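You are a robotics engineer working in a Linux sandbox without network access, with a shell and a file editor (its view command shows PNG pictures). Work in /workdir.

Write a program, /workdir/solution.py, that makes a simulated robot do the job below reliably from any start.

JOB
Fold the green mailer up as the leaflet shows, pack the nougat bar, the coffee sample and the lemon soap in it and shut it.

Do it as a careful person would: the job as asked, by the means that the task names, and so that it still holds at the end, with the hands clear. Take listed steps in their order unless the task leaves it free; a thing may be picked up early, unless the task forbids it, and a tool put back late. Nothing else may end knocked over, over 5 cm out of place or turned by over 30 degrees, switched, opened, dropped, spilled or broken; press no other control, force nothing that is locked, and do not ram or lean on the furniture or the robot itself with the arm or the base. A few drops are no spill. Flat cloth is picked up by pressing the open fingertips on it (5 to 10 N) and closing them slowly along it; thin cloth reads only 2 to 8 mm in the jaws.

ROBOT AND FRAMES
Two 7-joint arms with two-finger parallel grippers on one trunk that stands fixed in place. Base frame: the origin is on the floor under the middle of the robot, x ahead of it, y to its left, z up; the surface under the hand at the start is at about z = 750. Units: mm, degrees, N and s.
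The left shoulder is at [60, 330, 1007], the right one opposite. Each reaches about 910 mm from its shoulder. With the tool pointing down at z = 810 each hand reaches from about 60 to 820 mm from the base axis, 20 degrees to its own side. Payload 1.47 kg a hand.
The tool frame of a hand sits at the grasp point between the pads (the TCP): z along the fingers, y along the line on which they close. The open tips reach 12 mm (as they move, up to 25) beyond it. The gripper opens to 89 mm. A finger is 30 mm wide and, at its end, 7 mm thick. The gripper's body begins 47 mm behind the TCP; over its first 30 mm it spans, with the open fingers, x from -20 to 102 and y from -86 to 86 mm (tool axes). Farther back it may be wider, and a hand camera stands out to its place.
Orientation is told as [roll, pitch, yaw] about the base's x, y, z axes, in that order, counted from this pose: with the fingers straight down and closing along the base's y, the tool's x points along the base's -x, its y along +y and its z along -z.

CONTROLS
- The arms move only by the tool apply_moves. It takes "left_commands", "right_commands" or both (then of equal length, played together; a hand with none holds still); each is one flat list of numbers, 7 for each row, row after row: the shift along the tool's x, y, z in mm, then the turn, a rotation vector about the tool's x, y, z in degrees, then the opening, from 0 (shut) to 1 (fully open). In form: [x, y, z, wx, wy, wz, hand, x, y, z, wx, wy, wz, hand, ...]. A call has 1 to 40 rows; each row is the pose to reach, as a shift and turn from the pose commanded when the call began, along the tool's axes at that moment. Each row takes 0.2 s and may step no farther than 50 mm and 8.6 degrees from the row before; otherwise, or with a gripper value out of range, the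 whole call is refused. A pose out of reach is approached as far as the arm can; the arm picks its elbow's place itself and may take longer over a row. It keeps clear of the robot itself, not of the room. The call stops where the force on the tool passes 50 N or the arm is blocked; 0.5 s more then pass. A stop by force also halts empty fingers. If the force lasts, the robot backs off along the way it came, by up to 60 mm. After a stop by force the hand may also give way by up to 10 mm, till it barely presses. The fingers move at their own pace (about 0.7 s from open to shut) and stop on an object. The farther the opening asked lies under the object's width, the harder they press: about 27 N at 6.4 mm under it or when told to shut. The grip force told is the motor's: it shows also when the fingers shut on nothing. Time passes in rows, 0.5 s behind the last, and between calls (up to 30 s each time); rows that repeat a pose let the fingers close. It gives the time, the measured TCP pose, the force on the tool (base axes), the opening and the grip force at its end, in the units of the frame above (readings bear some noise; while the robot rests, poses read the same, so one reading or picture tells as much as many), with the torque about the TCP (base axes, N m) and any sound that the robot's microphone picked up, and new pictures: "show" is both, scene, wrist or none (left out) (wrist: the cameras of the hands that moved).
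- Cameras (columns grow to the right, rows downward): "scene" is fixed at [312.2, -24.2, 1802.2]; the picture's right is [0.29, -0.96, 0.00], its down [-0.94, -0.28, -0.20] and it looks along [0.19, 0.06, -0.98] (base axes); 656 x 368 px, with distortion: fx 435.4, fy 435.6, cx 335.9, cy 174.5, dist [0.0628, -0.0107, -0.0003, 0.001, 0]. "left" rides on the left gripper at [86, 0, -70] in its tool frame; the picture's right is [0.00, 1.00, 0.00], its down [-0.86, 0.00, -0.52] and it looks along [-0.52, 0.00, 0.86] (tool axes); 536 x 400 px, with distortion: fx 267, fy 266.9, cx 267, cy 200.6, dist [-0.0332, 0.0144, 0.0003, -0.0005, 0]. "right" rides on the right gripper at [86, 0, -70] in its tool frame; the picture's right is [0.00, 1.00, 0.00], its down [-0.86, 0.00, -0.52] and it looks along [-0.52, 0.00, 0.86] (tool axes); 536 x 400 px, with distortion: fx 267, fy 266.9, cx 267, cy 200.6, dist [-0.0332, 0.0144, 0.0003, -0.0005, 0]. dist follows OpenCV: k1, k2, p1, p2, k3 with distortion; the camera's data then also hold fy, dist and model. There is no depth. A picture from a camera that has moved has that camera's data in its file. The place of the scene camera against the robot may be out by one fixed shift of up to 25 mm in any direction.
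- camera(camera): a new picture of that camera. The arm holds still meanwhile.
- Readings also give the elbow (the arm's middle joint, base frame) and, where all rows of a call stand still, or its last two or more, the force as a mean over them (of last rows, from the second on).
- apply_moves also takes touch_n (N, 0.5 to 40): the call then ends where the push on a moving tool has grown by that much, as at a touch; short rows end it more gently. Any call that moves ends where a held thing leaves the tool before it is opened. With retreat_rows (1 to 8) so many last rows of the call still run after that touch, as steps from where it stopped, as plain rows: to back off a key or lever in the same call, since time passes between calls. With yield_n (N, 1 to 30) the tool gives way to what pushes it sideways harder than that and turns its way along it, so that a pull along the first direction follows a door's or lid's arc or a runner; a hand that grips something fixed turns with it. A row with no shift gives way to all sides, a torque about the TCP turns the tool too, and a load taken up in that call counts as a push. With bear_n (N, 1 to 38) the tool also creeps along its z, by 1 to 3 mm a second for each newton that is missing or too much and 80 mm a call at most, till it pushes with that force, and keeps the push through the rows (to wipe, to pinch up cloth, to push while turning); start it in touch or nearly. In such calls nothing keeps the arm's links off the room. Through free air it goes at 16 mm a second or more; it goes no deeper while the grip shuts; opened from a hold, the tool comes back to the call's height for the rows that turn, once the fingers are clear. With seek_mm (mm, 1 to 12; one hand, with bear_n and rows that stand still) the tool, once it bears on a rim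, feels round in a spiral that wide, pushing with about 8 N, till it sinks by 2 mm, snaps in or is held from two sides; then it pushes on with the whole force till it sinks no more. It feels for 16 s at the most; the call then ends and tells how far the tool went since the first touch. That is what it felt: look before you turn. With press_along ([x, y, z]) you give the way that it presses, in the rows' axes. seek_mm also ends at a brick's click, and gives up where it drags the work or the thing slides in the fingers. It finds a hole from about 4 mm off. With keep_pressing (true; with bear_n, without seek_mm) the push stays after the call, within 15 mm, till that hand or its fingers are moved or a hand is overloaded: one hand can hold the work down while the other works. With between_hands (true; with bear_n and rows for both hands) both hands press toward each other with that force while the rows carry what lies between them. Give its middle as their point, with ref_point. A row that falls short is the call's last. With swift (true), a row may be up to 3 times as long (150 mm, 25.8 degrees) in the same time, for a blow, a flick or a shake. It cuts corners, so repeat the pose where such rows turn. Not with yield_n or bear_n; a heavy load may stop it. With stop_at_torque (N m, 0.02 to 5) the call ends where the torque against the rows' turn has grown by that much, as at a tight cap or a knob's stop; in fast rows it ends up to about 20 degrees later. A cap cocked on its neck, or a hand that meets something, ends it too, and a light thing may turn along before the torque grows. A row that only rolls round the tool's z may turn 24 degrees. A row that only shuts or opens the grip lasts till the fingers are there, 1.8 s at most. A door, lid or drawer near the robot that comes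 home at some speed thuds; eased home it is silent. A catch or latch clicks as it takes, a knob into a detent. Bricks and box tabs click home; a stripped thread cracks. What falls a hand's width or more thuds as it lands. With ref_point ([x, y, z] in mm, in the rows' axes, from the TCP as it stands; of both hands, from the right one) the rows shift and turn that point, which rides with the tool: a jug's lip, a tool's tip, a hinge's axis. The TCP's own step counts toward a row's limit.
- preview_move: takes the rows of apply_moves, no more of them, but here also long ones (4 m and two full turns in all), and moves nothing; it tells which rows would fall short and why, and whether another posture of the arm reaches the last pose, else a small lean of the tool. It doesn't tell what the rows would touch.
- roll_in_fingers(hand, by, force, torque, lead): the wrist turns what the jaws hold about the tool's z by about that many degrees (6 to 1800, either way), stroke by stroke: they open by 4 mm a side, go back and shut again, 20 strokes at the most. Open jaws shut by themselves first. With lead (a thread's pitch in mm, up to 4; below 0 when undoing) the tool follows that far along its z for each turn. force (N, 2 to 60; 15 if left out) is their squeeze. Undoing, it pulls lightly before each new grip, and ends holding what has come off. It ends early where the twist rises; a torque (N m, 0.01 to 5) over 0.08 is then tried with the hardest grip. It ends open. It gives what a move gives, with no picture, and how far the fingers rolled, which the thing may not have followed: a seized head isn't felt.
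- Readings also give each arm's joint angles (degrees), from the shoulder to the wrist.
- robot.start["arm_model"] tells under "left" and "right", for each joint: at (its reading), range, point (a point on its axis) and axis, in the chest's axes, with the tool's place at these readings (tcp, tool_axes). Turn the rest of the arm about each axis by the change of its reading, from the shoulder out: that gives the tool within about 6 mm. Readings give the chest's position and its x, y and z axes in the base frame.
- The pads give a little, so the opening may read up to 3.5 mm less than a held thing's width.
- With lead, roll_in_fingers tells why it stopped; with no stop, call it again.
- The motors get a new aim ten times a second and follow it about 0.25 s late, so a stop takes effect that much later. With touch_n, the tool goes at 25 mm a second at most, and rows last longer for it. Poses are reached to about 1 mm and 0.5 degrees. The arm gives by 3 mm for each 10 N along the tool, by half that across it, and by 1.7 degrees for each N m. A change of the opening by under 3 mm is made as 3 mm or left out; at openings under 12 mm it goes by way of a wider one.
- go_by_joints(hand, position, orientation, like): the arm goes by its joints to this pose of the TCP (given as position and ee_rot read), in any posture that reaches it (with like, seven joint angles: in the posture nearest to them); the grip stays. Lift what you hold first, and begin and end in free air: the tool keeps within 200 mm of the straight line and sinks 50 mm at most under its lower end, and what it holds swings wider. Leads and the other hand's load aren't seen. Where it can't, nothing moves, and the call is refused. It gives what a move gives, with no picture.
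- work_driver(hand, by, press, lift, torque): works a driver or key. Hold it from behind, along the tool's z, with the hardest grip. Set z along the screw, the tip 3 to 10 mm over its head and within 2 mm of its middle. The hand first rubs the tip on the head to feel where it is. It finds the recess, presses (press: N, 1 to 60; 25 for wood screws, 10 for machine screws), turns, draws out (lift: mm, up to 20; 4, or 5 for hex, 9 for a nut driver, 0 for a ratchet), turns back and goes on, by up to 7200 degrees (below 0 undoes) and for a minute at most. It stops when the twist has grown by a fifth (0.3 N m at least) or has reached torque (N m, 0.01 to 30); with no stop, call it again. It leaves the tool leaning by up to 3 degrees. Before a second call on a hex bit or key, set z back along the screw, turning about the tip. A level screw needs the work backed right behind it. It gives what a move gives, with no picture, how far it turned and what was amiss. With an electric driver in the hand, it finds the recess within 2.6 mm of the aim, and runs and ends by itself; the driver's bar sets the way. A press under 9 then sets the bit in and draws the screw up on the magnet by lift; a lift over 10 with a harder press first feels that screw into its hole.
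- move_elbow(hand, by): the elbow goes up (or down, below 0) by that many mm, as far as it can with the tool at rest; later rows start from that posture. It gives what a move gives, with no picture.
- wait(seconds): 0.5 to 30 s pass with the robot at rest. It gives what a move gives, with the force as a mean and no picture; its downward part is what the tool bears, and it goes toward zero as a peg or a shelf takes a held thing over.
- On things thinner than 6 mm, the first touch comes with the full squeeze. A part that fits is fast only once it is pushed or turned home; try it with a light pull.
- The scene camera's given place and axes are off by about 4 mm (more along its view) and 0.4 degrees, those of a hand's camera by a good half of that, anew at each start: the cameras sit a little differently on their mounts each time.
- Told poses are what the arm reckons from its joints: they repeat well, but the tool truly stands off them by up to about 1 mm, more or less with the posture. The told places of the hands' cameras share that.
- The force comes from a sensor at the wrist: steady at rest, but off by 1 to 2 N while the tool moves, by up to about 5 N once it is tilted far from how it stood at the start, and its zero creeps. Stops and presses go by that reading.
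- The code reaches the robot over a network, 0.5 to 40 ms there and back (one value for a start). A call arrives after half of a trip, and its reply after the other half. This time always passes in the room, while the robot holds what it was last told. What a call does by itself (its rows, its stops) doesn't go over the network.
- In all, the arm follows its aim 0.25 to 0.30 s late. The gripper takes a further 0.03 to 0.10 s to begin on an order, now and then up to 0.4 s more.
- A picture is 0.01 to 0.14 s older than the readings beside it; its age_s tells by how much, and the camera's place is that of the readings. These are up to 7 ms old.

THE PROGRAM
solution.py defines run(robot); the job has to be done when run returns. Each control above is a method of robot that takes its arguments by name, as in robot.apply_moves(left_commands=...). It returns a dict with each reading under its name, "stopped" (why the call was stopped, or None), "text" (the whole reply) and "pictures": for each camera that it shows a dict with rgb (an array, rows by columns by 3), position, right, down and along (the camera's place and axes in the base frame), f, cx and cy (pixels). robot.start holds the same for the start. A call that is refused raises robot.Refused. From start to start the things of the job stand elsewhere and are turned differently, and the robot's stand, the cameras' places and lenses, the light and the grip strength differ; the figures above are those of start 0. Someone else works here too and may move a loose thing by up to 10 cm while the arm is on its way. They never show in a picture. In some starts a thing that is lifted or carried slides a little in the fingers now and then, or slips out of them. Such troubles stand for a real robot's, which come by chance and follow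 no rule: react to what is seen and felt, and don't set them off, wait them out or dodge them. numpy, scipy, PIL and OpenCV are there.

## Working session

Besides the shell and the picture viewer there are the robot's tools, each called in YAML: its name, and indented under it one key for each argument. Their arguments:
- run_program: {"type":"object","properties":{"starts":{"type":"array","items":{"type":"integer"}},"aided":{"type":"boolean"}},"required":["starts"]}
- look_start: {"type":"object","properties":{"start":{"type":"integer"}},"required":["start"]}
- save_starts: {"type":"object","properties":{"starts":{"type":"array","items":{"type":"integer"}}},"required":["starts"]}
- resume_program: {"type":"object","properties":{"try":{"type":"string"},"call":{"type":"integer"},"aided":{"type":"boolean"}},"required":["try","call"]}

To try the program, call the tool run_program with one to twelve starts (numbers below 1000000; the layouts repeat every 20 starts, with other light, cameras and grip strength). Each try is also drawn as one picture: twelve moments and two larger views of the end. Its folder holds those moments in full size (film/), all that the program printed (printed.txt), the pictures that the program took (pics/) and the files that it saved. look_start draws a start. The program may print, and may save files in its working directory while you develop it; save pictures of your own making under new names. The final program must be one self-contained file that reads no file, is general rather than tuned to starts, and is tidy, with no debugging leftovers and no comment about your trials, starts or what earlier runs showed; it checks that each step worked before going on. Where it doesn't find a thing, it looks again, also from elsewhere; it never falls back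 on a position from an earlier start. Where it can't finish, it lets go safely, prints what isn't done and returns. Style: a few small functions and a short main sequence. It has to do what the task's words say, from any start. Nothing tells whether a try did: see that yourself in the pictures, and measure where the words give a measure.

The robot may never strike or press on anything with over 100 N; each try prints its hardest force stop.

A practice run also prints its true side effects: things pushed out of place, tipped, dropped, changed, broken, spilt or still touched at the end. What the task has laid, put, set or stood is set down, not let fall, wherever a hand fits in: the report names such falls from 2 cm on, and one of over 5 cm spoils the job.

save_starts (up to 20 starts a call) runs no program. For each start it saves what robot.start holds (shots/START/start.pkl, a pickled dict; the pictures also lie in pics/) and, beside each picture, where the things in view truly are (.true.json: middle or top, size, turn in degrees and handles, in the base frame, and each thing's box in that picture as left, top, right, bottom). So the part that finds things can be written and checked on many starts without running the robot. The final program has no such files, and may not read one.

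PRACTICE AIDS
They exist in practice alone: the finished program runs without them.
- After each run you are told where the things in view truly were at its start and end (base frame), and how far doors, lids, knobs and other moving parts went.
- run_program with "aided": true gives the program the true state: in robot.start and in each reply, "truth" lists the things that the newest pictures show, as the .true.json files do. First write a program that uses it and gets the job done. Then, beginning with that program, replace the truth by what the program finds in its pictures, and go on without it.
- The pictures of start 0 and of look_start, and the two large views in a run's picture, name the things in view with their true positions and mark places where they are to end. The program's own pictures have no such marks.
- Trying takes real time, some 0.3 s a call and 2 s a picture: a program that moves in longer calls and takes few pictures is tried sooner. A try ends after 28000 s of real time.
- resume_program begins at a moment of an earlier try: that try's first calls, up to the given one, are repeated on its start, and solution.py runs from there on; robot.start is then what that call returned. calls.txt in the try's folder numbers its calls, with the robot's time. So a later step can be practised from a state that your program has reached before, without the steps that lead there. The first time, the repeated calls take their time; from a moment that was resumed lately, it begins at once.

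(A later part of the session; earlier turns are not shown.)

```bash
cd /workdir && cat dev/core.py && cat dev/prim.py
```

```text
import re

import cv2
import numpy as np
from scipy.spatial.transform import Rotation as Rot

UP = np.array([0., 0., 1.])
DOWN_AXES = np.diag([-1., 1., -1.])
FULL = 88.8


class Failed(Exception):
    """A step that could not be done."""


def turn(*rotvec):
    return Rot.from_rotvec(rotvec, degrees=True).as_matrix()


def attitude(A):
    """Heading of the camera side and lean of the top, for tool axes in a hand's own frame."""
    top = -A[:, 2]
    lean = top[:2] * np.degrees(np.arccos(min(1, top[2]))) / max(np.hypot(*top[:2]), 1e-9)
    x = turn(lean[1], -lean[0], 0) @ A[:, 0]
    return np.degrees(np.arctan2(x[1], x[0])), lean


def tilted(cam, *turns):
    """The cam and lean of a tool that points down and is then turned by each rotation vector in order."""
    A = turn(0, 0, cam) @ np.diag([1., -1., -1.])
    for rotvec in turns:
        A = turn(*rotvec) @ A
    heading, lean = attitude(A)
    return dict(cam=cam + (heading - cam + 180) % 360 - 180, lean=list(lean))


def tip_length(grip):
    """How far the fingertips reach beyond the TCP."""
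    return np.interp(grip * FULL, [0, 8, 18, 31, 44, 58, 71.3, 80, 89],
                     [24.5, 25, 25.2, 24.8, 23.8, 21.6, 18.4, 15.7, 12])


def on_tip(point, grip):
    """Tool coordinates of a fingertip point: (x, which finger: -1, 1, or 0 for midway)."""
    return np.array([point[0], point[1] * (grip * FULL / 2 + 3.2), tip_length(grip)])


class Hand:
    """One arm, steered in the mailer's frame (u to the hand's own side, v toward the lid, z above the table).

    A pose is a place for a point of the fingertips, the heading of the camera side (0 outward, 90 toward
    the lid), the lean of the tool's top toward u and v, and the grip.
    """

    def __init__(self, rig, name):
        self.rig, self.name, self.side = rig, name, 1 if name == 'right' else -1
        self.mirror = np.diag([self.side, 1., 1.])
        self.flip = np.diag([1., self.side, 1.])
        self.grip = min(1., self.read('opening') / FULL)
        self.rows, self.aim, self.unsure, self.holding = [], None, True, False

    def read(self, what):
        return np.array(self.rig.last[f'{self.name}_{what}'], float)

    def pose(self):
        return self.read('position'), Rot.from_euler('xyz', self.read('ee_rot'), degrees=True).as_matrix() @ DOWN_AXES

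    def force(self):
        return self.mirror @ self.rig.axes.T @ self.read('ft_force')

    def find_aim(self):
        """After a stop or a press, reckons the commanded pose: where the hand would stand without its load."""
        p, R = self.pose()
        force = R.T @ self.read('ft_force')
        self.unsure = np.linalg.norm(force) > 3
        self.aim = p - self.unsure * R @ (force * [.15, .15, .3]), R

    def state(self, p, R, grip, point):
        A = self.mirror @ self.rig.axes.T @ R @ self.flip
        at = self.mirror @ self.rig.axes.T @ (p - self.rig.origin) + A @ on_tip(point, grip)
        cam, lean = attitude(A)
        cut = -70 - self.side * self.rig.heading()
        return np.r_[at, (cam - cut) % 360 + cut, lean]

    def tip(self, point=(0, 0)):
        return self.state(*self.pose(), self.read('opening') / FULL, point)[:3]

    def placed(self, q, grip, point):
        A = turn(-q[5], q[4], 0) @ turn(0, 0, q[3]) @ np.diag([1., -1., -1.])
        p = q[:3] - A @ on_tip(point, grip)
        return self.rig.origin + self.rig.axes @ self.mirror @ p, self.rig.axes @ self.mirror @ A @ self.flip

    def to(self, at=None, by=(0, 0, 0), cam=None, lean=None, grip=None, point=(0, 0), step=35, swing=7.5, rows=1):
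        """Queues a straight move; what is left out stays as it is."""
        if self.unsure and not self.rows:
            self.find_aim()
        p, R, grip0 = self.rows[-1] if self.rows else (*self.aim, self.grip)
        grip = grip0 if grip is None else grip
        a = self.state(p, R, grip0, point)
        b = a.copy()
        for i, x in enumerate([*(at or [None] * 3), cam, *(lean or [None] * 2)]):
            b[i] = a[i] if x is None else x
        b[:3] += by
        angle = np.linalg.norm(b[3:] - a[3:])
        n = int(np.ceil(max(rows, np.linalg.norm(b[:3] - a[:3]) / step, angle / swing) - 1e-6))
        for k in np.arange(1, n + 1) / n:
            between = grip0 + k * (grip - grip0)
            self.rows.append((*self.placed(a + k * (b - a), between, point), between))
        return self

    def go(self, press=None, **options):
        if press is not None:
            options['press_along'] = (self.aim[1].T @ self.rig.axes @ self.mirror @ press / np.linalg.norm(press)).tolist()
        return self.rig.play(**options)

    def bridge(self, row):
        """Three rows from where the hand stopped to a row of its way."""
        (p0, R0), (p, R, grip) = self.aim, row
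        rest = Rot.from_matrix(R0.T @ R).as_rotvec(degrees=True)
        return [(p0 + k * (p - p0), R0 @ turn(*k * rest), grip) for k in (1 / 3, 2 / 3, 1)]

    def commands(self, rows):
        p0, R0 = self.aim
        return [float(x) for p, R, grip in rows
                for x in (*R0.T @ (p - p0), *Rot.from_matrix(R0.T @ R).as_rotvec(degrees=True), np.clip(grip, 0, 1))]


class Rig:
    """Both hands and the mailer's frame."""

    def __init__(self, robot):
        self.robot, self.last, self.clicks = robot, robot.start, 0
        self.origin, self.axes = np.array([450., 0., 750.]), turn(0, 0, -90)
        self.left, self.right = Hand(self, 'left'), Hand(self, 'right')
        self.hands = self.left, self.right

    def heading(self):
        return np.degrees(np.arctan2(self.axes[1, 1], self.axes[0, 1]))

    def play(self, **options):
        """Runs the queued rows of both hands; tells why they ended early, if they did."""
        todo = {h: h.rows for h in self.hands if h.rows}
        n, i = max(map(len, todo.values())), 0
        for h in todo:
            todo[h], h.rows = h.rows + h.rows[-1:] * (n - len(h.rows)), []
        while i < n:
            rows = {h: todo[h][i:i + 40] for h in todo}
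            self.last = self.robot.apply_moves(**{h.name + '_commands': h.commands(rows[h]) for h in rows}, **options)
            self.clicks += self.last['text'].count('click')
            why = self.last['stopped'] or ('out of reach' if 'out of reach' in self.last['text'] else None)
            for h in rows:
                *h.aim, h.grip = rows[h][-1]
                if why or 'bear_n' in options or h.unsure:
                    h.find_aim()
                    h.unsure |= 'keep_pressing' in options
            if why and 'left the tool' in why and not any(h.holding for h in rows):
                i += int(re.search(r'row (\d+)', why).group(1))
                todo = {h: h.bridge(todo[h][min(i, n) - 1]) + todo[h][i:] for h in todo}
                n, i = max(map(len, todo.values())), 0
            elif why:
                return why
            else:
                i += 40

NOSE = (15, 0)      # the edge of the fingertips on the camera's side
HEEL = (-15, 0)
FIRST, SECOND = (15, 1), (15, -1)


def unwind(g):
    """Turns both cameras from the robot's side to the far side."""
    for h in g.hands:
        h.to((230, -30, 280), cam=90, lean=(0, 0))
    g.play()


def hold(h, u, v, cam, lean=(0, 0), grip=1., force=25, point=(0, 0), z=3, high=90):
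    """Comes down from above and keeps the card pressed on the table."""
    h.to((u, v, high), cam=cam, lean=lean, grip=grip, point=point).to((u, v, z + 6), point=point).go()
    h.to(by=(0, 0, -12), step=2).go(touch_n=2)
    h.to(rows=6).go(press=-UP, bear_n=force, keep_pressing=True)


def let_go(h, z=90):
    h.to(by=(0, 0, 8), step=4).to((None, None, z)).go()


def lift_edge(h, edge, cam, grip=.5, push=4):
    """Raises a flat edge a little: one finger lifts it by friction, the other then takes it over lower down."""
    g = h.rig
    d = np.array([np.cos(np.radians(cam)), np.sin(np.radians(cam)), 0])
    e = np.cross(d, UP)
    w = grip * FULL / 2 + 3.2
    start = np.r_[edge, 0] + w * e - 9 * d
    roll = np.degrees(np.arcsin(5.5 / w)) * -e[:2]
    h.to([*start[:2], 60], cam=cam + 7, lean=(0, 0), grip=grip, point=FIRST).to([*start[:2], 6], point=FIRST).go()
    h.to(by=(0, 0, -11), step=2).go(touch_n=2)
    while h.force() @ d > -2.5 and (h.tip(FIRST) - start) @ d < 20:
        h.to(rows=3).go(press=d, bear_n=push)
    log(g,'edge',h.name[0],FIRST)
    h.to(by=13 * UP, lean=list(roll), point=FIRST, step=2, swing=3).go(press=d, bear_n=push)
    h.to(cam=cam, point=FIRST, swing=3).to(cam=cam - 7, point=SECOND, swing=3).go(press=d, bear_n=push); log(g,'second',h.name[0],SECOND)
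    return d, roll


def scoop(h, edge, cam):
    d, roll = lift_edge(h, edge, cam)
    h.to(by=15 * UP + 4 * d, lean=list(roll - 25 * d[:2]), point=SECOND, step=2, swing=3).go(press=d, bear_n=4)
    h.to(by=5 * UP + 2 * d, cam=cam, lean=list(-45 * d[:2]), point=SECOND, swing=3).go(); log(h.rig,'flat',h.name[0],NOSE)


def around(v0, sense, radius, angle, off=1.5):
    """(v, z) of a point on the outer face of a wall that rises from the crease at v0."""
    c, s = np.cos(np.radians(angle)), np.sin(np.radians(angle))
    return v0 + sense * (radius * c + off * s), 1.5 + radius * s - off * c


def drag(h, origin, heading):
    g = h.rig
    hold(h, 0, 0, 90, force=12); log(g,'hold')
    goal = h.mirror @ g.axes.T @ (origin - g.origin)
    h.to([*goal[:2], None], cam=90 + h.side * (heading - g.heading()), step=8, swing=4).go(press=-UP, bear_n=12); log(g,'drag')
    let_go(h)
    g.origin, g.axes = origin, turn(0, 0, heading - 90)


def crease_back(a, b):
    """Lifts the base against the held back wall, then lays it down again onto the waiting fingers."""
    g = a.rig
    hold(b, 0, 106, 90, lean=(0, 12), force=20, point=NOSE); log(g,'hold')
    scoop(a, (0, -114), 90)
    a.to((0, -100, 26), point=NOSE, step=4)
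    for t in (15, 30, 45, 60, 72, 85):
        a.to((0, *around(59, -1, 150, t)), point=NOSE, step=10)
    a.go(); log(g,'tilt','lr',NOSE)
    for t in (70, 50, 30):
        a.to((0, *around(59, -1, 150, t)), point=NOSE, step=20)
    a.to((55, -100, 23), grip=.3, point=NOSE, step=20).go(); log(g,'down','lr',NOSE)
    let_go(b, 70); log(g,'free')
    b.to((40, *around(59, -1, 48, 60, -3)), lean=(0, 0), grip=.7, point=HEEL)
    for t in (45, 30, 15):
        b.to((40, *around(59, -1, 48, t, -2)), point=HEEL, step=6)
    b.go(); log(g,'rock')
    b.to((40, 12, 0), point=HEEL, step=3).go(touch_n=12); log(g,'rock')
    b.to(rows=6).go(press=-UP, bear_n=30, keep_pressing=True); log(g,'hold')


def flatten(h, sense, point):
    """Bears on a wall that leans inward until it lies nearly flat, and keeps it there."""
    g = h.rig
    for force in (22, 26, 30, 33, 36, 36, 36, 36, 36, 36, 36, 36):
        h.to(rows=6).go(press=np.array([0, -.45 * sense, -1]), bear_n=force); log(g,'press',h.name[0],point)
        if h.tip(point)[2] < (18 if sense > 0 else 20):
            break
    h.to(rows=4).go(press=-UP, bear_n=16, keep_pressing=True); log(g,'keep',h.name[0],point)


def raise_front(a):
    g = a.rig
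    a.to((56, -82, 25), point=NOSE, step=3)
    for t in (70, 90, 105):
        a.to((54, *around(-59, -1, 42, t)), lean=(4, -40), point=NOSE, step=5)
    a.to((52, *around(-59, -1, 38, 120, 5)), lean=(0, -45), grip=.4, point=HEEL, step=5)
    a.to((52, *around(-59, -1, 45, 133)), lean=(0, -50), point=HEEL, step=3).go(); log(g,'front','lr',HEEL)
    flatten(a, -1, HEEL)


def behind(u, radius, angle):
    """Where the middle of the shut fingertips is when they lie against the back wall or the lid from behind."""
    t = np.radians(angle)
    return u, *around(59, 1, radius, angle, 1.5 + 6.5 * np.sin(t) + 15 * abs(np.cos(t)))


def raise_back(b):
    g = b.rig
    b.to(by=(0, 0, 8), step=4).to((60, 40, 110)).to((200, 100, 150), cam=180, lean=(30, 0), grip=0)
    b.to((150, *behind(0, 203, 26)[1:]), lean=(75, 0)).to(behind(58, 203, 26), step=20).go(); log(g,'under','lr')
    for t in (40, 55, 70, 85, 100, 110):
        b.to(behind(58, 203, t), step=18)
    b.go(); log(g,'up','lr')
    b.to((45, *around(59, 1, 175, 110, 8)), lean=(30, 15)).to((10, *around(59, 1, 130, 110, 7)), lean=(10, 25))
    b.to((-45, *around(59, 1, 52, 110, 7)), lean=(6, 30), step=15).go(); log(g,'low','lr')
    for t in (122, 135):
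        b.to((-45, *around(59, 1, 52, t, 4)), step=4)
    b.go(); log(g,'back','lr')
    flatten(b, 1, (0, 0))


def release_walls(a, b):
    g = a.rig
    for t in (150, 135, 120, 105, 90):
        a.to((52, *around(-59, -1, 45, t, 1.5 + max(0, 30 * np.sin(np.radians(130 - t))))), point=HEEL, rows=3)
        b.to((-45, *around(59, 1, 50, t, 7)), rows=3)
    a.to(by=(0, -25, 10)).to((140, -110, 130), lean=(10, -20))
    b.to((-30, 125, 40), lean=(15, 30)).to((200, 135, 50), lean=(30, 15)).to((210, 20, 150), cam=90, lean=(10, 0))
    g.play(); log(g,'off')


def fold_ear(h, sense):
    g = h.rig
    u, lean, end, back = (130, 30, 38, -22) if sense > 0 else (122, 20, 32, 8)
    way = [(u, 118, 14, lean, 0), (u, 104, 13, lean, 0), (141, 68, 13, 22, 0), (143, 54, 13, 20, 0), (138, 40, 13, 20, 0),
           (126, 27, 13, 20, 0), (108, 18, 13, 20, 0), (80, 18, 17, 20, back / 2), (62, 27, 21, 18, back), (54, end, 21, 18, back)]
    h.to((190, sense * 115, 50), cam=0, lean=(lean, 0), grip=0)
    for u, v, z, *lean in way:
        h.to((u, sense * v, z), lean=lean, step=7)
    h.go(); log(g,'ear',h.name[0])
    for u, v, z, *lean in way[-2:5:-1]:
        h.to((u, sense * v, z), lean=lean, step=10)
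    h.to((180, sense * 18, 35)).go(); log(g,'off',h.name[0])


def on_flap(outer, inner, radius):
    """(u, z) on the outer face of the inner wall, for the outer wall's angle and the bend of its top."""
    def along(t): return np.array([np.cos(np.radians(t)), np.sin(np.radians(t))])
    return (93.2, 1.5) + 58.2 * along(outer) + 6.6 * along(outer + inner / 2) + radius * along(outer + inner) + 1.5 * along(outer + inner - 90)


def crease_side(h):
    g = h.rig
    lift_edge(h, (213, 0), 180)
    h.to(by=(-4, 0, 8), lean=(0, 0), point=SECOND, step=2, swing=3).go(); log(g,'buckle',h.name[0],SECOND)
    for t in (30, 45, 60, 75, 88):
        u, z = on_flap(0, t, 56) - (0, 11)
        h.to((u, 0 if t > 30 else None, z), cam=180, point=NOSE if t > 30 else SECOND, step=4, swing=3)
    h.go(); log(g,f'fold{t}',h.name[0],NOSE)
    h.to((185, 0, 36), point=NOSE, step=10).to((215, 0, 25), point=NOSE, step=10).to((230, 0, 70), point=NOSE).go(); log(g,'off',h.name[0],NOSE)


def close_side(h):
    g = h.rig
    def pose(lean, back=38): return tilted(90, (back, 0, 0), (0, lean, 0))
    h.to((240, 16, 50), grip=0, **pose(36, 20)).to((222, 16, 16)).to((190, 16, 17), step=8, **pose(42, 22))
    for i, (outer, inner, lean, width) in enumerate(((0, 62, 45, 0), (8, 78, 45, 0), (25, 80, 50, 30), (45, 80, 54, 58), (62, 82, 54, 62), (78, 85, 45, 59), (86, 95, 33, 57),
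                                      (88, 112, 18, 50), (90, 135, 5, 38), (90, 158, 0, 24))):
        u, z = on_flap(outer, inner, 40 if inner < 130 else 35)
        h.to((u - 3.2 * np.cos(np.radians(lean)), 16, z + 3.2 * np.sin(np.radians(lean))), grip=width / FULL, point=(0, INNER), step=6, **pose(lean, 38 if i else 30))
        if i in (0,3,6,9): h.go(); log(g,f'{outer},{inner}',h.name[0],(0,INNER))
    h.to((91, 16, 26), grip=24 / FULL, rows=5).go(); log(g,'near',h.name[0])


def lock_side(h):
    """The fingers pinch the tabs over their slots, then let them drop while the palm bears on the doubled wall."""
    g = h.rig
    clicks = g.clicks
    for force in (22, 22, 28, 28, 34, 34):
        h.to(grip=26 / FULL, rows=2).to(rows=7).go(press=-UP, bear_n=18); tabs(g,h,'palm')
        h.to(rows=4).to(grip=0, rows=3).to(rows=4).go(press=-UP, bear_n=7); tabs(g,h,'pinch')
        h.to(by=(np.clip((h.force()[0] + 4) / 3.2, -3, 3), 0, 0), rows=4).go(press=-UP, bear_n=7); tabs(g,h,'pull')
        if h.read('opening') < 11:
            h.to(rows=4).to(grip=13 / FULL).to(rows=4).to(grip=20 / FULL, rows=3).go(press=-UP, bear_n=force); tabs(g,h,'open')
            h.to(rows=6).go(press=-UP, bear_n=max(32, force + 4)); tabs(g,h,'home')
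        if g.clicks >= clicks + 2:
            break
    h.to(by=(h.force()[0] / 3.2, 0, 0), rows=5).go(press=-UP, bear_n=25, keep_pressing=True); tabs(g,h,'keep')


INNER = -1
```

```bash
cd /workdir && cat dev/lid.py dev/shut.py dev/e11.py dev/e10.py dev/dbg.py dev/geo.py
```

```text
def on_lid(u, along, off=0, back=30):
    """A place along the lid from its hinge and off its inner face, while the lid leans so far behind upright."""
    c, s = np.cos(np.radians(back)), np.sin(np.radians(back))
    return u, 59 + along * s - off * c, 59.5 + along * c + off * s


EASY = [12, -32, 0, 126, 0, 85, 12]


def rest(h):
    """Takes the hand up and aside and eases its joints, so that its next job starts from a known posture."""
    g = h.rig
    home = h.mirror @ g.axes.T @ ([370, -270 * h.side, 1050] - g.origin)
    h.to(list(home), cam=90 - h.side * g.heading(), lean=(0, 0)).go(); print('rest0',h.name,h.read('joint angles'),g.last['clock'])
    if abs(h.read('joint angles') - EASY).max() > 30:
        g.last = g.robot.go_by_joints(hand=h.name, position=list(h.read('position')), orientation=list(h.read('ee_rot')), like=EASY)
        h.find_aim(); print('rest',h.name,h.read('joint angles'),h.read('elbow'),g.last['clock'],g.last['text'][-150:])


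def hold_wall(h, origin, heading=0):
    """Takes the tray by a side wall, which squares it to the hand, and slides it to a new place."""
    g = h.rig
    grasp = dict(at=(90, -5, 36), **tilted(90, (42, 0, 0)))
    h.to(grip=.45, **{**grasp, 'at': (90, -5, 110)}).to(**grasp, step=15).to(grip=0, rows=5).to(rows=2).go(); log(g,'holdwall')
    g.origin, g.axes = origin, turn(0, 0, heading - 90)
    h.to(**grasp, step=8, swing=3).go(); log(g,'moved')


def leave_wall(h):
    h.to(grip=.4, rows=3).to(by=(0, 0, 45), step=15).to((150, -10, 130), lean=(0, -20)).go()


def bend_wing(h):
    """Pinches the wing and turns it about its crease, leaning the lid back meanwhile to keep the wrist in reach."""
    g = h.rig
    def pose(bend, back, out=0):
        t, r = np.radians(bend), 24 + .82 * out
        return dict(at=on_lid(81 + r * np.cos(t), 76 + .57 * out, r * np.sin(t), back), point=NOSE,
                    **tilted(180, (0, 55, 0), (0, 0, -bend), (-back, 0, 0)))
    h.to(grip=.7, **pose(0, 27, 80)).to(**pose(0, 27), step=15).to(grip=0, rows=5).to(rows=2).go(); look(g,'pinch',h,NOSE)
    for bend in range(10, 141, 10):
        h.to(**pose(bend, np.interp(bend, (0, 80, 140), (27, 45, 38))), swing=5.5)
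        if bend in (40,90,120,140): h.go(); look(g,f'bend{bend}',h,NOSE)
    for bend in range(125, 79, -15):
        h.to(**pose(bend, np.interp(bend, (80, 110, 140), (35, 41, 38))))
    h.to(grip=.25, rows=3).to(**pose(80, 35, 70), step=15).go(); look(g,'off',h,NOSE)


def bend_tuck(h):
    g = h.rig
    def pose(bend, back, radius=14):
        t = np.radians(bend)
        return dict(at=on_lid(35, 115.6 + radius * np.cos(t), radius * np.sin(t), back), **tilted(180, (bend - back, 0, 0)))
    h.to(by=(0, 0, 70), grip=1).to(**pose(0, 22, 75)).to(**pose(0, 22), step=20)
    h.to(grip=0, rows=6).to(rows=2).go(); look(g,'pinch',h)
    for bend in range(16, 129, 16):
        h.to(**pose(bend, 22 + .42 * bend), swing=5)
        if bend % 32 == 0: h.go(); look(g,f'bend{bend}',h)
    for bend in (112, 96, 80, 64):
        h.to(**pose(bend, 4 + .56 * bend))
    h.to(grip=.4, rows=3).to(**pose(64, 40, 90), step=20).go(); look(g,'off',h)


def press_wall(h):
    """Holds the tray down by the top of a side wall, leaning out of the lid's way."""
    edge = (0, h.side * 0 - 2)
    hold(h, 95, -18, 90, lean=(35, 0), grip=0, force=25, z=64, high=130); log(h.rig,'presswall')


def shut_lid(h):
    """The rear finger brings the lid down; the front finger bends the tuck flap in behind the front wall."""
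    g = h.rig
    rear = (0, -1)
    def ride(slope, along, width, **options):
        return h.to(on_lid(10, along, -1.5 - 3.2 * np.sin(np.radians(slope)), 90 - slope), grip=width / FULL, point=rear, **options)
    h.to((10, 153, 250), cam=0, lean=(0, 0), grip=.9, point=rear).to((10, 153, 150), point=rear, step=20).go(); look(g,'astride',h,rear)
    h.to((10, 100, 150), point=rear, step=10).go(); look(g,'fwd',h,rear)
    for slope in (100, 90, 80, 70, 62, 55, 48, 40, 30):
        ride(slope, 95, 76, step=6)
        if slope < 75: h.go(); look(g,f'psi{slope}',h,rear)
    ride(30, 82, 61, rows=4).go(); look(g,'over',h,rear)
    ride(30, 50, 60, step=5).go(); look(g,'tuck',h,rear)
    ride(24, 50, 60, rows=3).go(); look(g,'24',h,rear)
    ride(17, 50, 61, rows=3).go(); look(g,'17',h,rear)
    ride(10, 65, 72, rows=5).go(); look(g,'10',h,rear)
    ride(3, 95, 60, rows=6).go(); look(g,'3',h,rear)
    for f in (5, 12, 20):
        h.to(rows=6).go(press=-UP, bear_n=f); look(g,f'press{f}',h,rear)
    h.to(by=(0, 0, 30), step=5).go(); look(g,'up',h,rear)
    h.to(by=(0, 0, 100)).go(); look(g,'up',h,rear)
def pack(h,name,width,u,z,cam):
    g=h.rig; snap(g); t=_T[name]
    c=h.mirror@g.axes.T@(np.array(t['centre'])-g.origin); d=h.mirror@g.axes.T@turn(0,0,t['yaw'])[:,0]
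    a=np.degrees(np.arctan2(d[1],d[0])); a=(a-90)%180+90
    h.to((c[0],c[1],150),cam=a,lean=(0,0),grip=(width+20)/FULL).to((c[0],c[1],c[2]-2),step=20).to(grip=(width-4)/FULL,rows=3).to(rows=3).go()
    print(name,'grip',h.read('opening'),h.read('finger_force')); h.holding=True
    h.to(by=(0,0,75),step=15).to((u+100,4,92),cam=cam).to((u,4,92)).go(); print('F',h.force())
    h.to((u,4,z+12),step=15).go(); h.to((u,4,z+2),step=2).go(touch_n=2.5); log(g,'down',h.name[0]); h.holding=False
    h.to(grip=(width+6)/FULL,rows=3).to(by=(0,0,80),step=15).go(); rest(h); snap(g); print(_T[name])
def main(robot):
    g=Rig(robot); L,R=g.hands
    truth(g); true_frame(g)
    if robot.start['clock']<425:
        pack(R,'lemon soap',44,-33,3,270); pack(R,'coffee sample',48,30,3,270); pack(L,'nougat bar',32,0,21,180)
    true_frame(g); press_wall(L); true_frame(g); shut_lid(R); let_go(L,120); rest(L); rest(R); wait(g,10); snap(g); look(g,'end',R)
def main(robot):
    g=Rig(robot); L,R=g.hands
    truth(g); true_frame(g); rest(L); rest(R)
    hold_wall(L,np.array([400.,0,750])); bend_wing(R); rest(R)
    leave_wall(L); rest(L); hold_wall(R,np.array([400.,0,750]))
    bend_wing(L); bend_tuck(L); rest(L)
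    leave_wall(R); rest(R); snap(g,'left'); snap(g,'right'); snap(g); log(g,'done')
    L.to(rows=1).go()

# ---- dev only
import builtins
np.set_printoptions(suppress=True,linewidth=200)
_L=open('log.txt','w')
def print(*a): builtins.print(*a,file=_L,flush=True)
_T={}
def truth(g):
    for t in g.last.get('truth',[]): _T[t['name']]=t
    return {t['name'] for t in g.last.get('truth',[])}
def true_frame(g):
    truth(g); m=_T['green mailer']; g.origin=np.array([*m['centre'][:2],750.]); g.axes=turn(0,0,m['yaw'])
def ang(n): return _T['green mailer '+n]['now']
def f3(a,d=0): return ' '.join(f'{x:.{d}f}' for x in a)
def log(g,tag='',hands='lr',point=(0,0)):
    r=g.last; o=f'{tag:8s}{r["clock"]:.0f}s'; seen=truth(g)
    for h in g.hands:
        if h.name[0] in hands: o+=f' |{h.name[0]} {f3(h.tip(point),1)} F {f3(h.force(),1)}'
    d=gap(*[(*h.pose(),h.read('opening')/FULL) for h in g.hands])
    if d<25: o+=f' GAP{d:.0f}'
    o+=' | '+' '.join(''.join(w[0] for w in k[13:].split())+f'={t["now"]:.0f}'+('' if k in seen else '?') for k,t in sorted(_T.items()) if 'now' in t and abs(t['now'])>1.5)
    m=_T.get('green mailer')
    if m:
        c=g.axes.T@(np.array(m['centre'])-g.origin); y=(m['yaw']+90-g.heading()+180)%360-180
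        if np.hypot(*c[:2])>1.5 or abs(y)>.9 or m['tilt']>.9 or c[2]>2.5: o+=f' BOX {f3(c)} y{y:.0f} t{m["tilt"]:.0f}'
    if r.get('stopped'): o+=' STOP:'+r['stopped'][11:60].replace('the force on the tool changed by as much as was asked','touch')
    print(o,' '.join(l for l in r['text'].split('\n') if 'reach' in l or 'sound' in l or 'clear' in l or 'heard' in l)[:200])
def snap(g,c='scene'):
    r=g.robot.camera(camera=c)
    if 'truth' in r: g.last['truth']=r['truth']; truth(g)
    return r
def wait(g,s): g.last=g.robot.wait(seconds=s)
class Abort(Exception): pass
def run(robot):
    try: main(robot)
    except Abort: pass
_play=Rig.play
def _play2(g,**k):
    w=_play(g,**k); truth(g)
    if w and 'changed by as much' not in w:
        import sys; f=sys._getframe(1)
        while f.f_code.co_name in('go',): f=f.f_back
        print('!!',f.f_code.co_name,f.f_lineno,g.last['clock'],w[:110],[l for l in g.last['text'].split('\n') if 'reach' in l or 'joint' in l]); log(g,'abort'); snap(g,'left'); snap(g,'right'); raise Abort
    return w
Rig.play=_play2
def tabs(g,h,t):
    s=h.name
    a=[_T.get('green mailer '+n,{}).get('now',0) for n in(s+' outer wall',s+' wall top',s+' inner wall','front wall','back wall',s+' front ear',s+' back ear')]
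    c=np.radians(np.cumsum(a[:3])); L=np.array([58.2,6.6,58.4])
    print(t,f3(h.tip(),1),'F',f3(h.force(),1),'op',h.read('opening'),h.read('finger_force'),a,'tab %.2f %.2f'%(93.2+L@np.cos(c),1.5+L@np.sin(c)),'CLICK'*g.last['text'].count('click'))
def look(g,tag,h,point=(0,0)):
    s=truth(g); w='green mailer '+h.name+' lid wing'
    if not {'green mailer lid',w}<=s: snap(g); s|=truth(g)
    if not {'green mailer lid',w}<=s: snap(g,'left' if h.name=='right' else 'right'); s|=truth(g)
    m=_T['green mailer']; c=g.axes.T@(np.array(m['centre'])-g.origin); y=(m['yaw']+90-g.heading()+180)%360-180
    o=' '.join(''.join(w[0] for w in k[13:].split())+f'={t["now"]:.0f}'+('' if k in s else '?') for k,t in sorted(_T.items()) if 'now' in t and ('lid' in k or 'tuck' in k or 'front wall' in k or 'back wall' in k))
    print(tag,f'{g.last["clock"]:.0f}s',f3(h.tip(point)),'F',f3(h.force(),1),'op',h.read('opening'),o,'BOX',f3(c),f'y{y:.0f} t{m["tilt"]}','Q',f3(h.read('joint angles')),' '.join(l for l in g.last['text'].split('\n') if 'heard' in l))
from scipy.spatial import cKDTree
def tipz(op): return float(np.interp(op,[0,8,18,31,44,58,71.3,80,89],[24.5,25,25.2,24.8,23.8,21.6,18.4,15.7,12]))
def _box(x,y,z,s=7):
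    g=[np.linspace(a,c,max(2,int(abs(c-a)/s)+1)) for a,c in(x,y,z)]
    G=np.stack(np.meshgrid(*g,indexing='ij'),-1); m=np.ones(G.shape[:3],bool); m[1:-1,1:-1,1:-1]=False
    return G[m]
_GC={}
def gripper_points(op):
    op=round(op/4)*4
    if op in _GC: return _GC[op]
    t=tipz(op); h=op/2; P=[]
    ey,ez=np.interp(op,[0,44,89],[52,72,86]),np.interp(op,[0,44,89],[-38,-50,-68])
    for s in(1,-1):
        P+=[_box((-15,15),(s*h,s*(h+6.5)),(t-12,t),4),_box((-15,15),(s*h,s*(h+12.5)),(t-38,t-12),5),_box((-15,15),(s*h,s*(h+16)),(t-52,t-38))]
        for k in np.linspace(0,1,8): P.append(np.array([[x,s*((h+16)*(1-k)+ey*k),(t-44)*(1-k)+ez*k] for x in(-7,7)]))
        for k in np.linspace(0,1,6): P.append(np.array([[x,s*(50*(1-k)+ey*k),-85*(1-k)+ez*k] for x in(-7,7)]))
    for z in np.arange(-44,-151,-9):
        k=(-z-44)/106; P.append(_box((-22-16*k,30+8*k),(-54+8*k*k,54-8*k*k),(z,z)) if z==-44 else _box((-22-16*k,30+8*k),(-54+8*k*k,54-8*k*k),(z,z-1),9))
    a=np.linspace(0,2*np.pi,28)
    for z in np.arange(-150,-290,-12): r=39 if z>-190 else 48; P.append(np.c_[r*np.cos(a),r*np.sin(a),z+0*a])
    P+=[_box((72,108),(-16,16),(-100,-62)),_box((-55,-25),(-28,28),(-120,-84)),np.linspace([38,0,-122],[80,0,-92],8)]
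    _GC[op]=np.vstack(P); return _GC[op]
def cloud(p,R,g): return p+gripper_points(g*88.8)@R.T
def gap(a,c):
    return cKDTree(cloud(*a)).query(cloud(*c),distance_upper_bound=80)[0].min()
```

```bash
cd /workdir && cat dev/clear.py dev/model.py dev/B dev/L dev/V; ls runs | tail -5; ls runs/052_start19 runs/052_start19/film; cat dev/e6.py dev/e9.py
```

```text
"""clearance of a gripper pose against the folded mailer (right hand frame)"""
import sys
for f in('core','geo','model'): exec(open(f'/workdir/dev/{f}.py').read())
def polydist(P,poly):
    poly=np.array(poly,float); a=poly; b=np.roll(poly,-1,0); d=b-a
    t=np.clip(((P[:,None]-a)*d).sum(2)/np.maximum((d*d).sum(1),1e-9),0,1)
    D=np.linalg.norm(P[:,None]-a-t[...,None]*d,axis=2).min(1)
    y=P[:,1:2]; c=((a[:,1]>y)!=(b[:,1]>y))&(P[:,:1]<a[:,0]+(y-a[:,1])*d[:,0]/np.where(d[:,1]==0,1,d[:,1]))
    return np.where(c.sum(1)%2==1,0,D)
def pts(at,cam,lean,grip,point=(0,0)):
    A=turn(-lean[1],lean[0],0)@turn(0,0,cam)@np.diag([1.,-1,-1]); p=np.array(at,float)-A@on_tip(point,grip)
    G=gripper_points(grip*88.8); return p+G@A.T,tip_length(grip)-G[:,2]
def clear(angles,at,cam,lean,grip=0,point=(0,0),skip=(),lim=6,frm=0):
    P,s=pts(at,cam,lean,grip,point); out=[]
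    if P[s>15,2].min()<lim: out.append(f'table {P[s>15,2].min():.0f}')
    for n,(R,t) in folded(angles).items():
        if any(k in n for k in skip): m=s>40
        else: m=s>=frm
        Q=(P[m]-t)@R; d=np.hypot(polydist(Q[:,:2],PANELS[n][3]),Q[:,2])-1.5
        if d.min()<lim:
            ins=(polydist(Q[:,:2],PANELS[n][3])==0)&(abs(Q[:,2])<60); z=Q[ins,2]
            pen=min(z.max(),-z.min()) if len(z) and z.max()>0>z.min() else 0
            out.append(f'{n} {d.min():.0f}'+(f' pen{pen:.0f}' if pen else '')+f' @{s[m][d.argmin()]:.0f}')
    return '; '.join(out)


def panel_table():
    """The blank, flat: name -> (parent, a point of the crease, the way out over it, outline), measured in u and v."""
    def both(half): return half + [(-u, v) for u, v in half[::-1]]
    table = {'base': (None, None, None, both([(93, -59), (93, 59)])),
             'front': ('base', (0, -59), (0, -1), both([(0, -105), (7, -108), (10, -115), (90, -115), (90, -59)])),
             'back': ('base', (0, 59), (0, 1), both([(90, 59), (90, 117)])),
             'lid': ('back', (0, 117), (0, 1), both([(81, 117), (81, 232.6)])),
             'tuck': ('lid', (0, 232.6), (0, 1), both([(75, 232.6), (75, 262), (70, 276), (56, 282)]))}
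    ear = [(90, 61), (142, 61), (142, 99), (120, 112), (90, 115)]
    flaps = {'front ear': ('front', 90, [(u, -v) for u, v in ear]), 'back ear': ('back', 90, ear),
             'outer': ('base', 93.2, [(93.2, -57), (151.4, -57), (151.4, 57), (93.2, 57)]),
             'top': ('{} outer', 151.4, [(151.4, -57), (158, -55), (158, 55), (151.4, 57)]),
             'inner': ('{} top', 158, [(158, -55), (211.5, -53), (211.5, 53), (158, 55)]),
             'wing': ('lid', 81, [(81, 120), (95, 125), (106, 134), (117, 149), (129, 168), (129, 206), (81, 225)])}
    for side, s in (('left', -1), ('right', 1)):
        for name, (parent, crease, outline) in flaps.items():
            table[f'{side} {name}'] = parent.format(side), (s * crease, 0), (s, 0), [(s * u, v) for u, v in outline]
    return table


PANELS = panel_table()


def folded(angles):
    """Each panel's rotation and shift from the flat blank, for crease angles given by the panels' names."""
    frames = {'base': (np.eye(3), np.array([0, 0, 1.5]))}
    for name, (parent, point, out, _) in PANELS.items():
        if parent:
            R, t = frames[parent]
            Q = turn(*np.cross([*out, 0], UP) * angles.get(name, angles.get(name.split(' ', 1)[-1], 0)))
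            frames[name] = R @ Q, t + R @ (np.eye(3) - Q) @ [*point, 0]
    return frames
#!/bin/bash
cd /workdir; cat dev/core.py dev/geo.py dev/dbg.py $(for f in "$@"; do echo dev/$f.py; done) > solution.py; python3 -m py_compile solution.py
#!/bin/bash
d=$(ls -d /workdir/runs/*|tail -1); date; echo $d; cut -c1-${1:-250} $d/log.txt | grep -v "^\(chest\|left_\|right_\)"
#!/usr/bin/env python3
import cv2,glob,sys,numpy as np
r=sorted(glob.glob('/workdir/runs/*'))[-1]; f=sorted(glob.glob(r+'/pics/*.png'))
a=sys.argv[1:] or ['-3','-2','-1']; f=[f[int(i)] for i in a]; print([x.split('/')[-1] for x in f])
im=[cv2.imread(x) for x in f]; im=[cv2.resize(i,(int(i.shape[1]*400/i.shape[0]),400)) for i in im]
cv2.imwrite('/workdir/v/a.png',np.hstack(im))
048_start19
049_start19
050_start19
051_start19
052_start19
runs/052_start19:
calls.txt
film
film.png
log.txt
pics
printed.txt
solution.py

runs/052_start19/film:
00_314s.png
01_333s.png
02_333s.png
03_352s.png
04_372s.png
05_372s.png
06_394s.png
07_394s.png
08_417s.png
09_419s.png
10_419s.png
11_433s.png
def main(robot):
    g=Rig(robot); L,R=g.hands
    truth(g); t0=robot.start['clock']
    if t0<1:
        unwind(g); true_frame(g)
        drag(L,np.array([410.,0,750]),0); true_frame(g)
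        true_frame(g); crease_back(R,L); true_frame(g)
        raise_front(R)
        true_frame(g)
        raise_back(L); true_frame(g)
        release_walls(R,L); snap(g); true_frame(g); log(g,'walls')
        L.to((150,-4,150),cam=0,lean=(10,0),grip=.4).go()
        hold(L,58,-4,0,lean=(10,0),grip=.4,point=NOSE,high=130,force=30); log(g,'hold')
        true_frame(g)
        fold_ear(R,-1); fold_ear(R,1); snap(g); true_frame(g)
        crease_side(R)
    true_frame(g); close_side(R); true_frame(g)
    let_go(L,110); L.to((200,0,110)).go()
    fold_ear(L,-1); fold_ear(L,1); snap(g); true_frame(g)
    crease_side(L); true_frame(g); close_side(L); true_frame(g)
    for h in g.hands: h.to(by=(0,-8,16),step=4).to(by=(0,-30,50)).to((130,-40,140))
    g.play(); log(g,'done'); snap(g,'left'); snap(g,'right')
def main(robot):
    g=Rig(robot); L,R=g.hands
    truth(g); true_frame(g); L.grip=24/FULL; R.grip=24/FULL
    lock_side(L); true_frame(g)
    for h in g.hands: h.to(by=(0,0,10),grip=.35,step=4).to(by=(0,-10,70)).to((150,-40,160))
    g.play(); log(g,'done'); snap(g,'left'); snap(g,'right'); snap(g); log(g,'done')
    L.to(rows=1).go()
```

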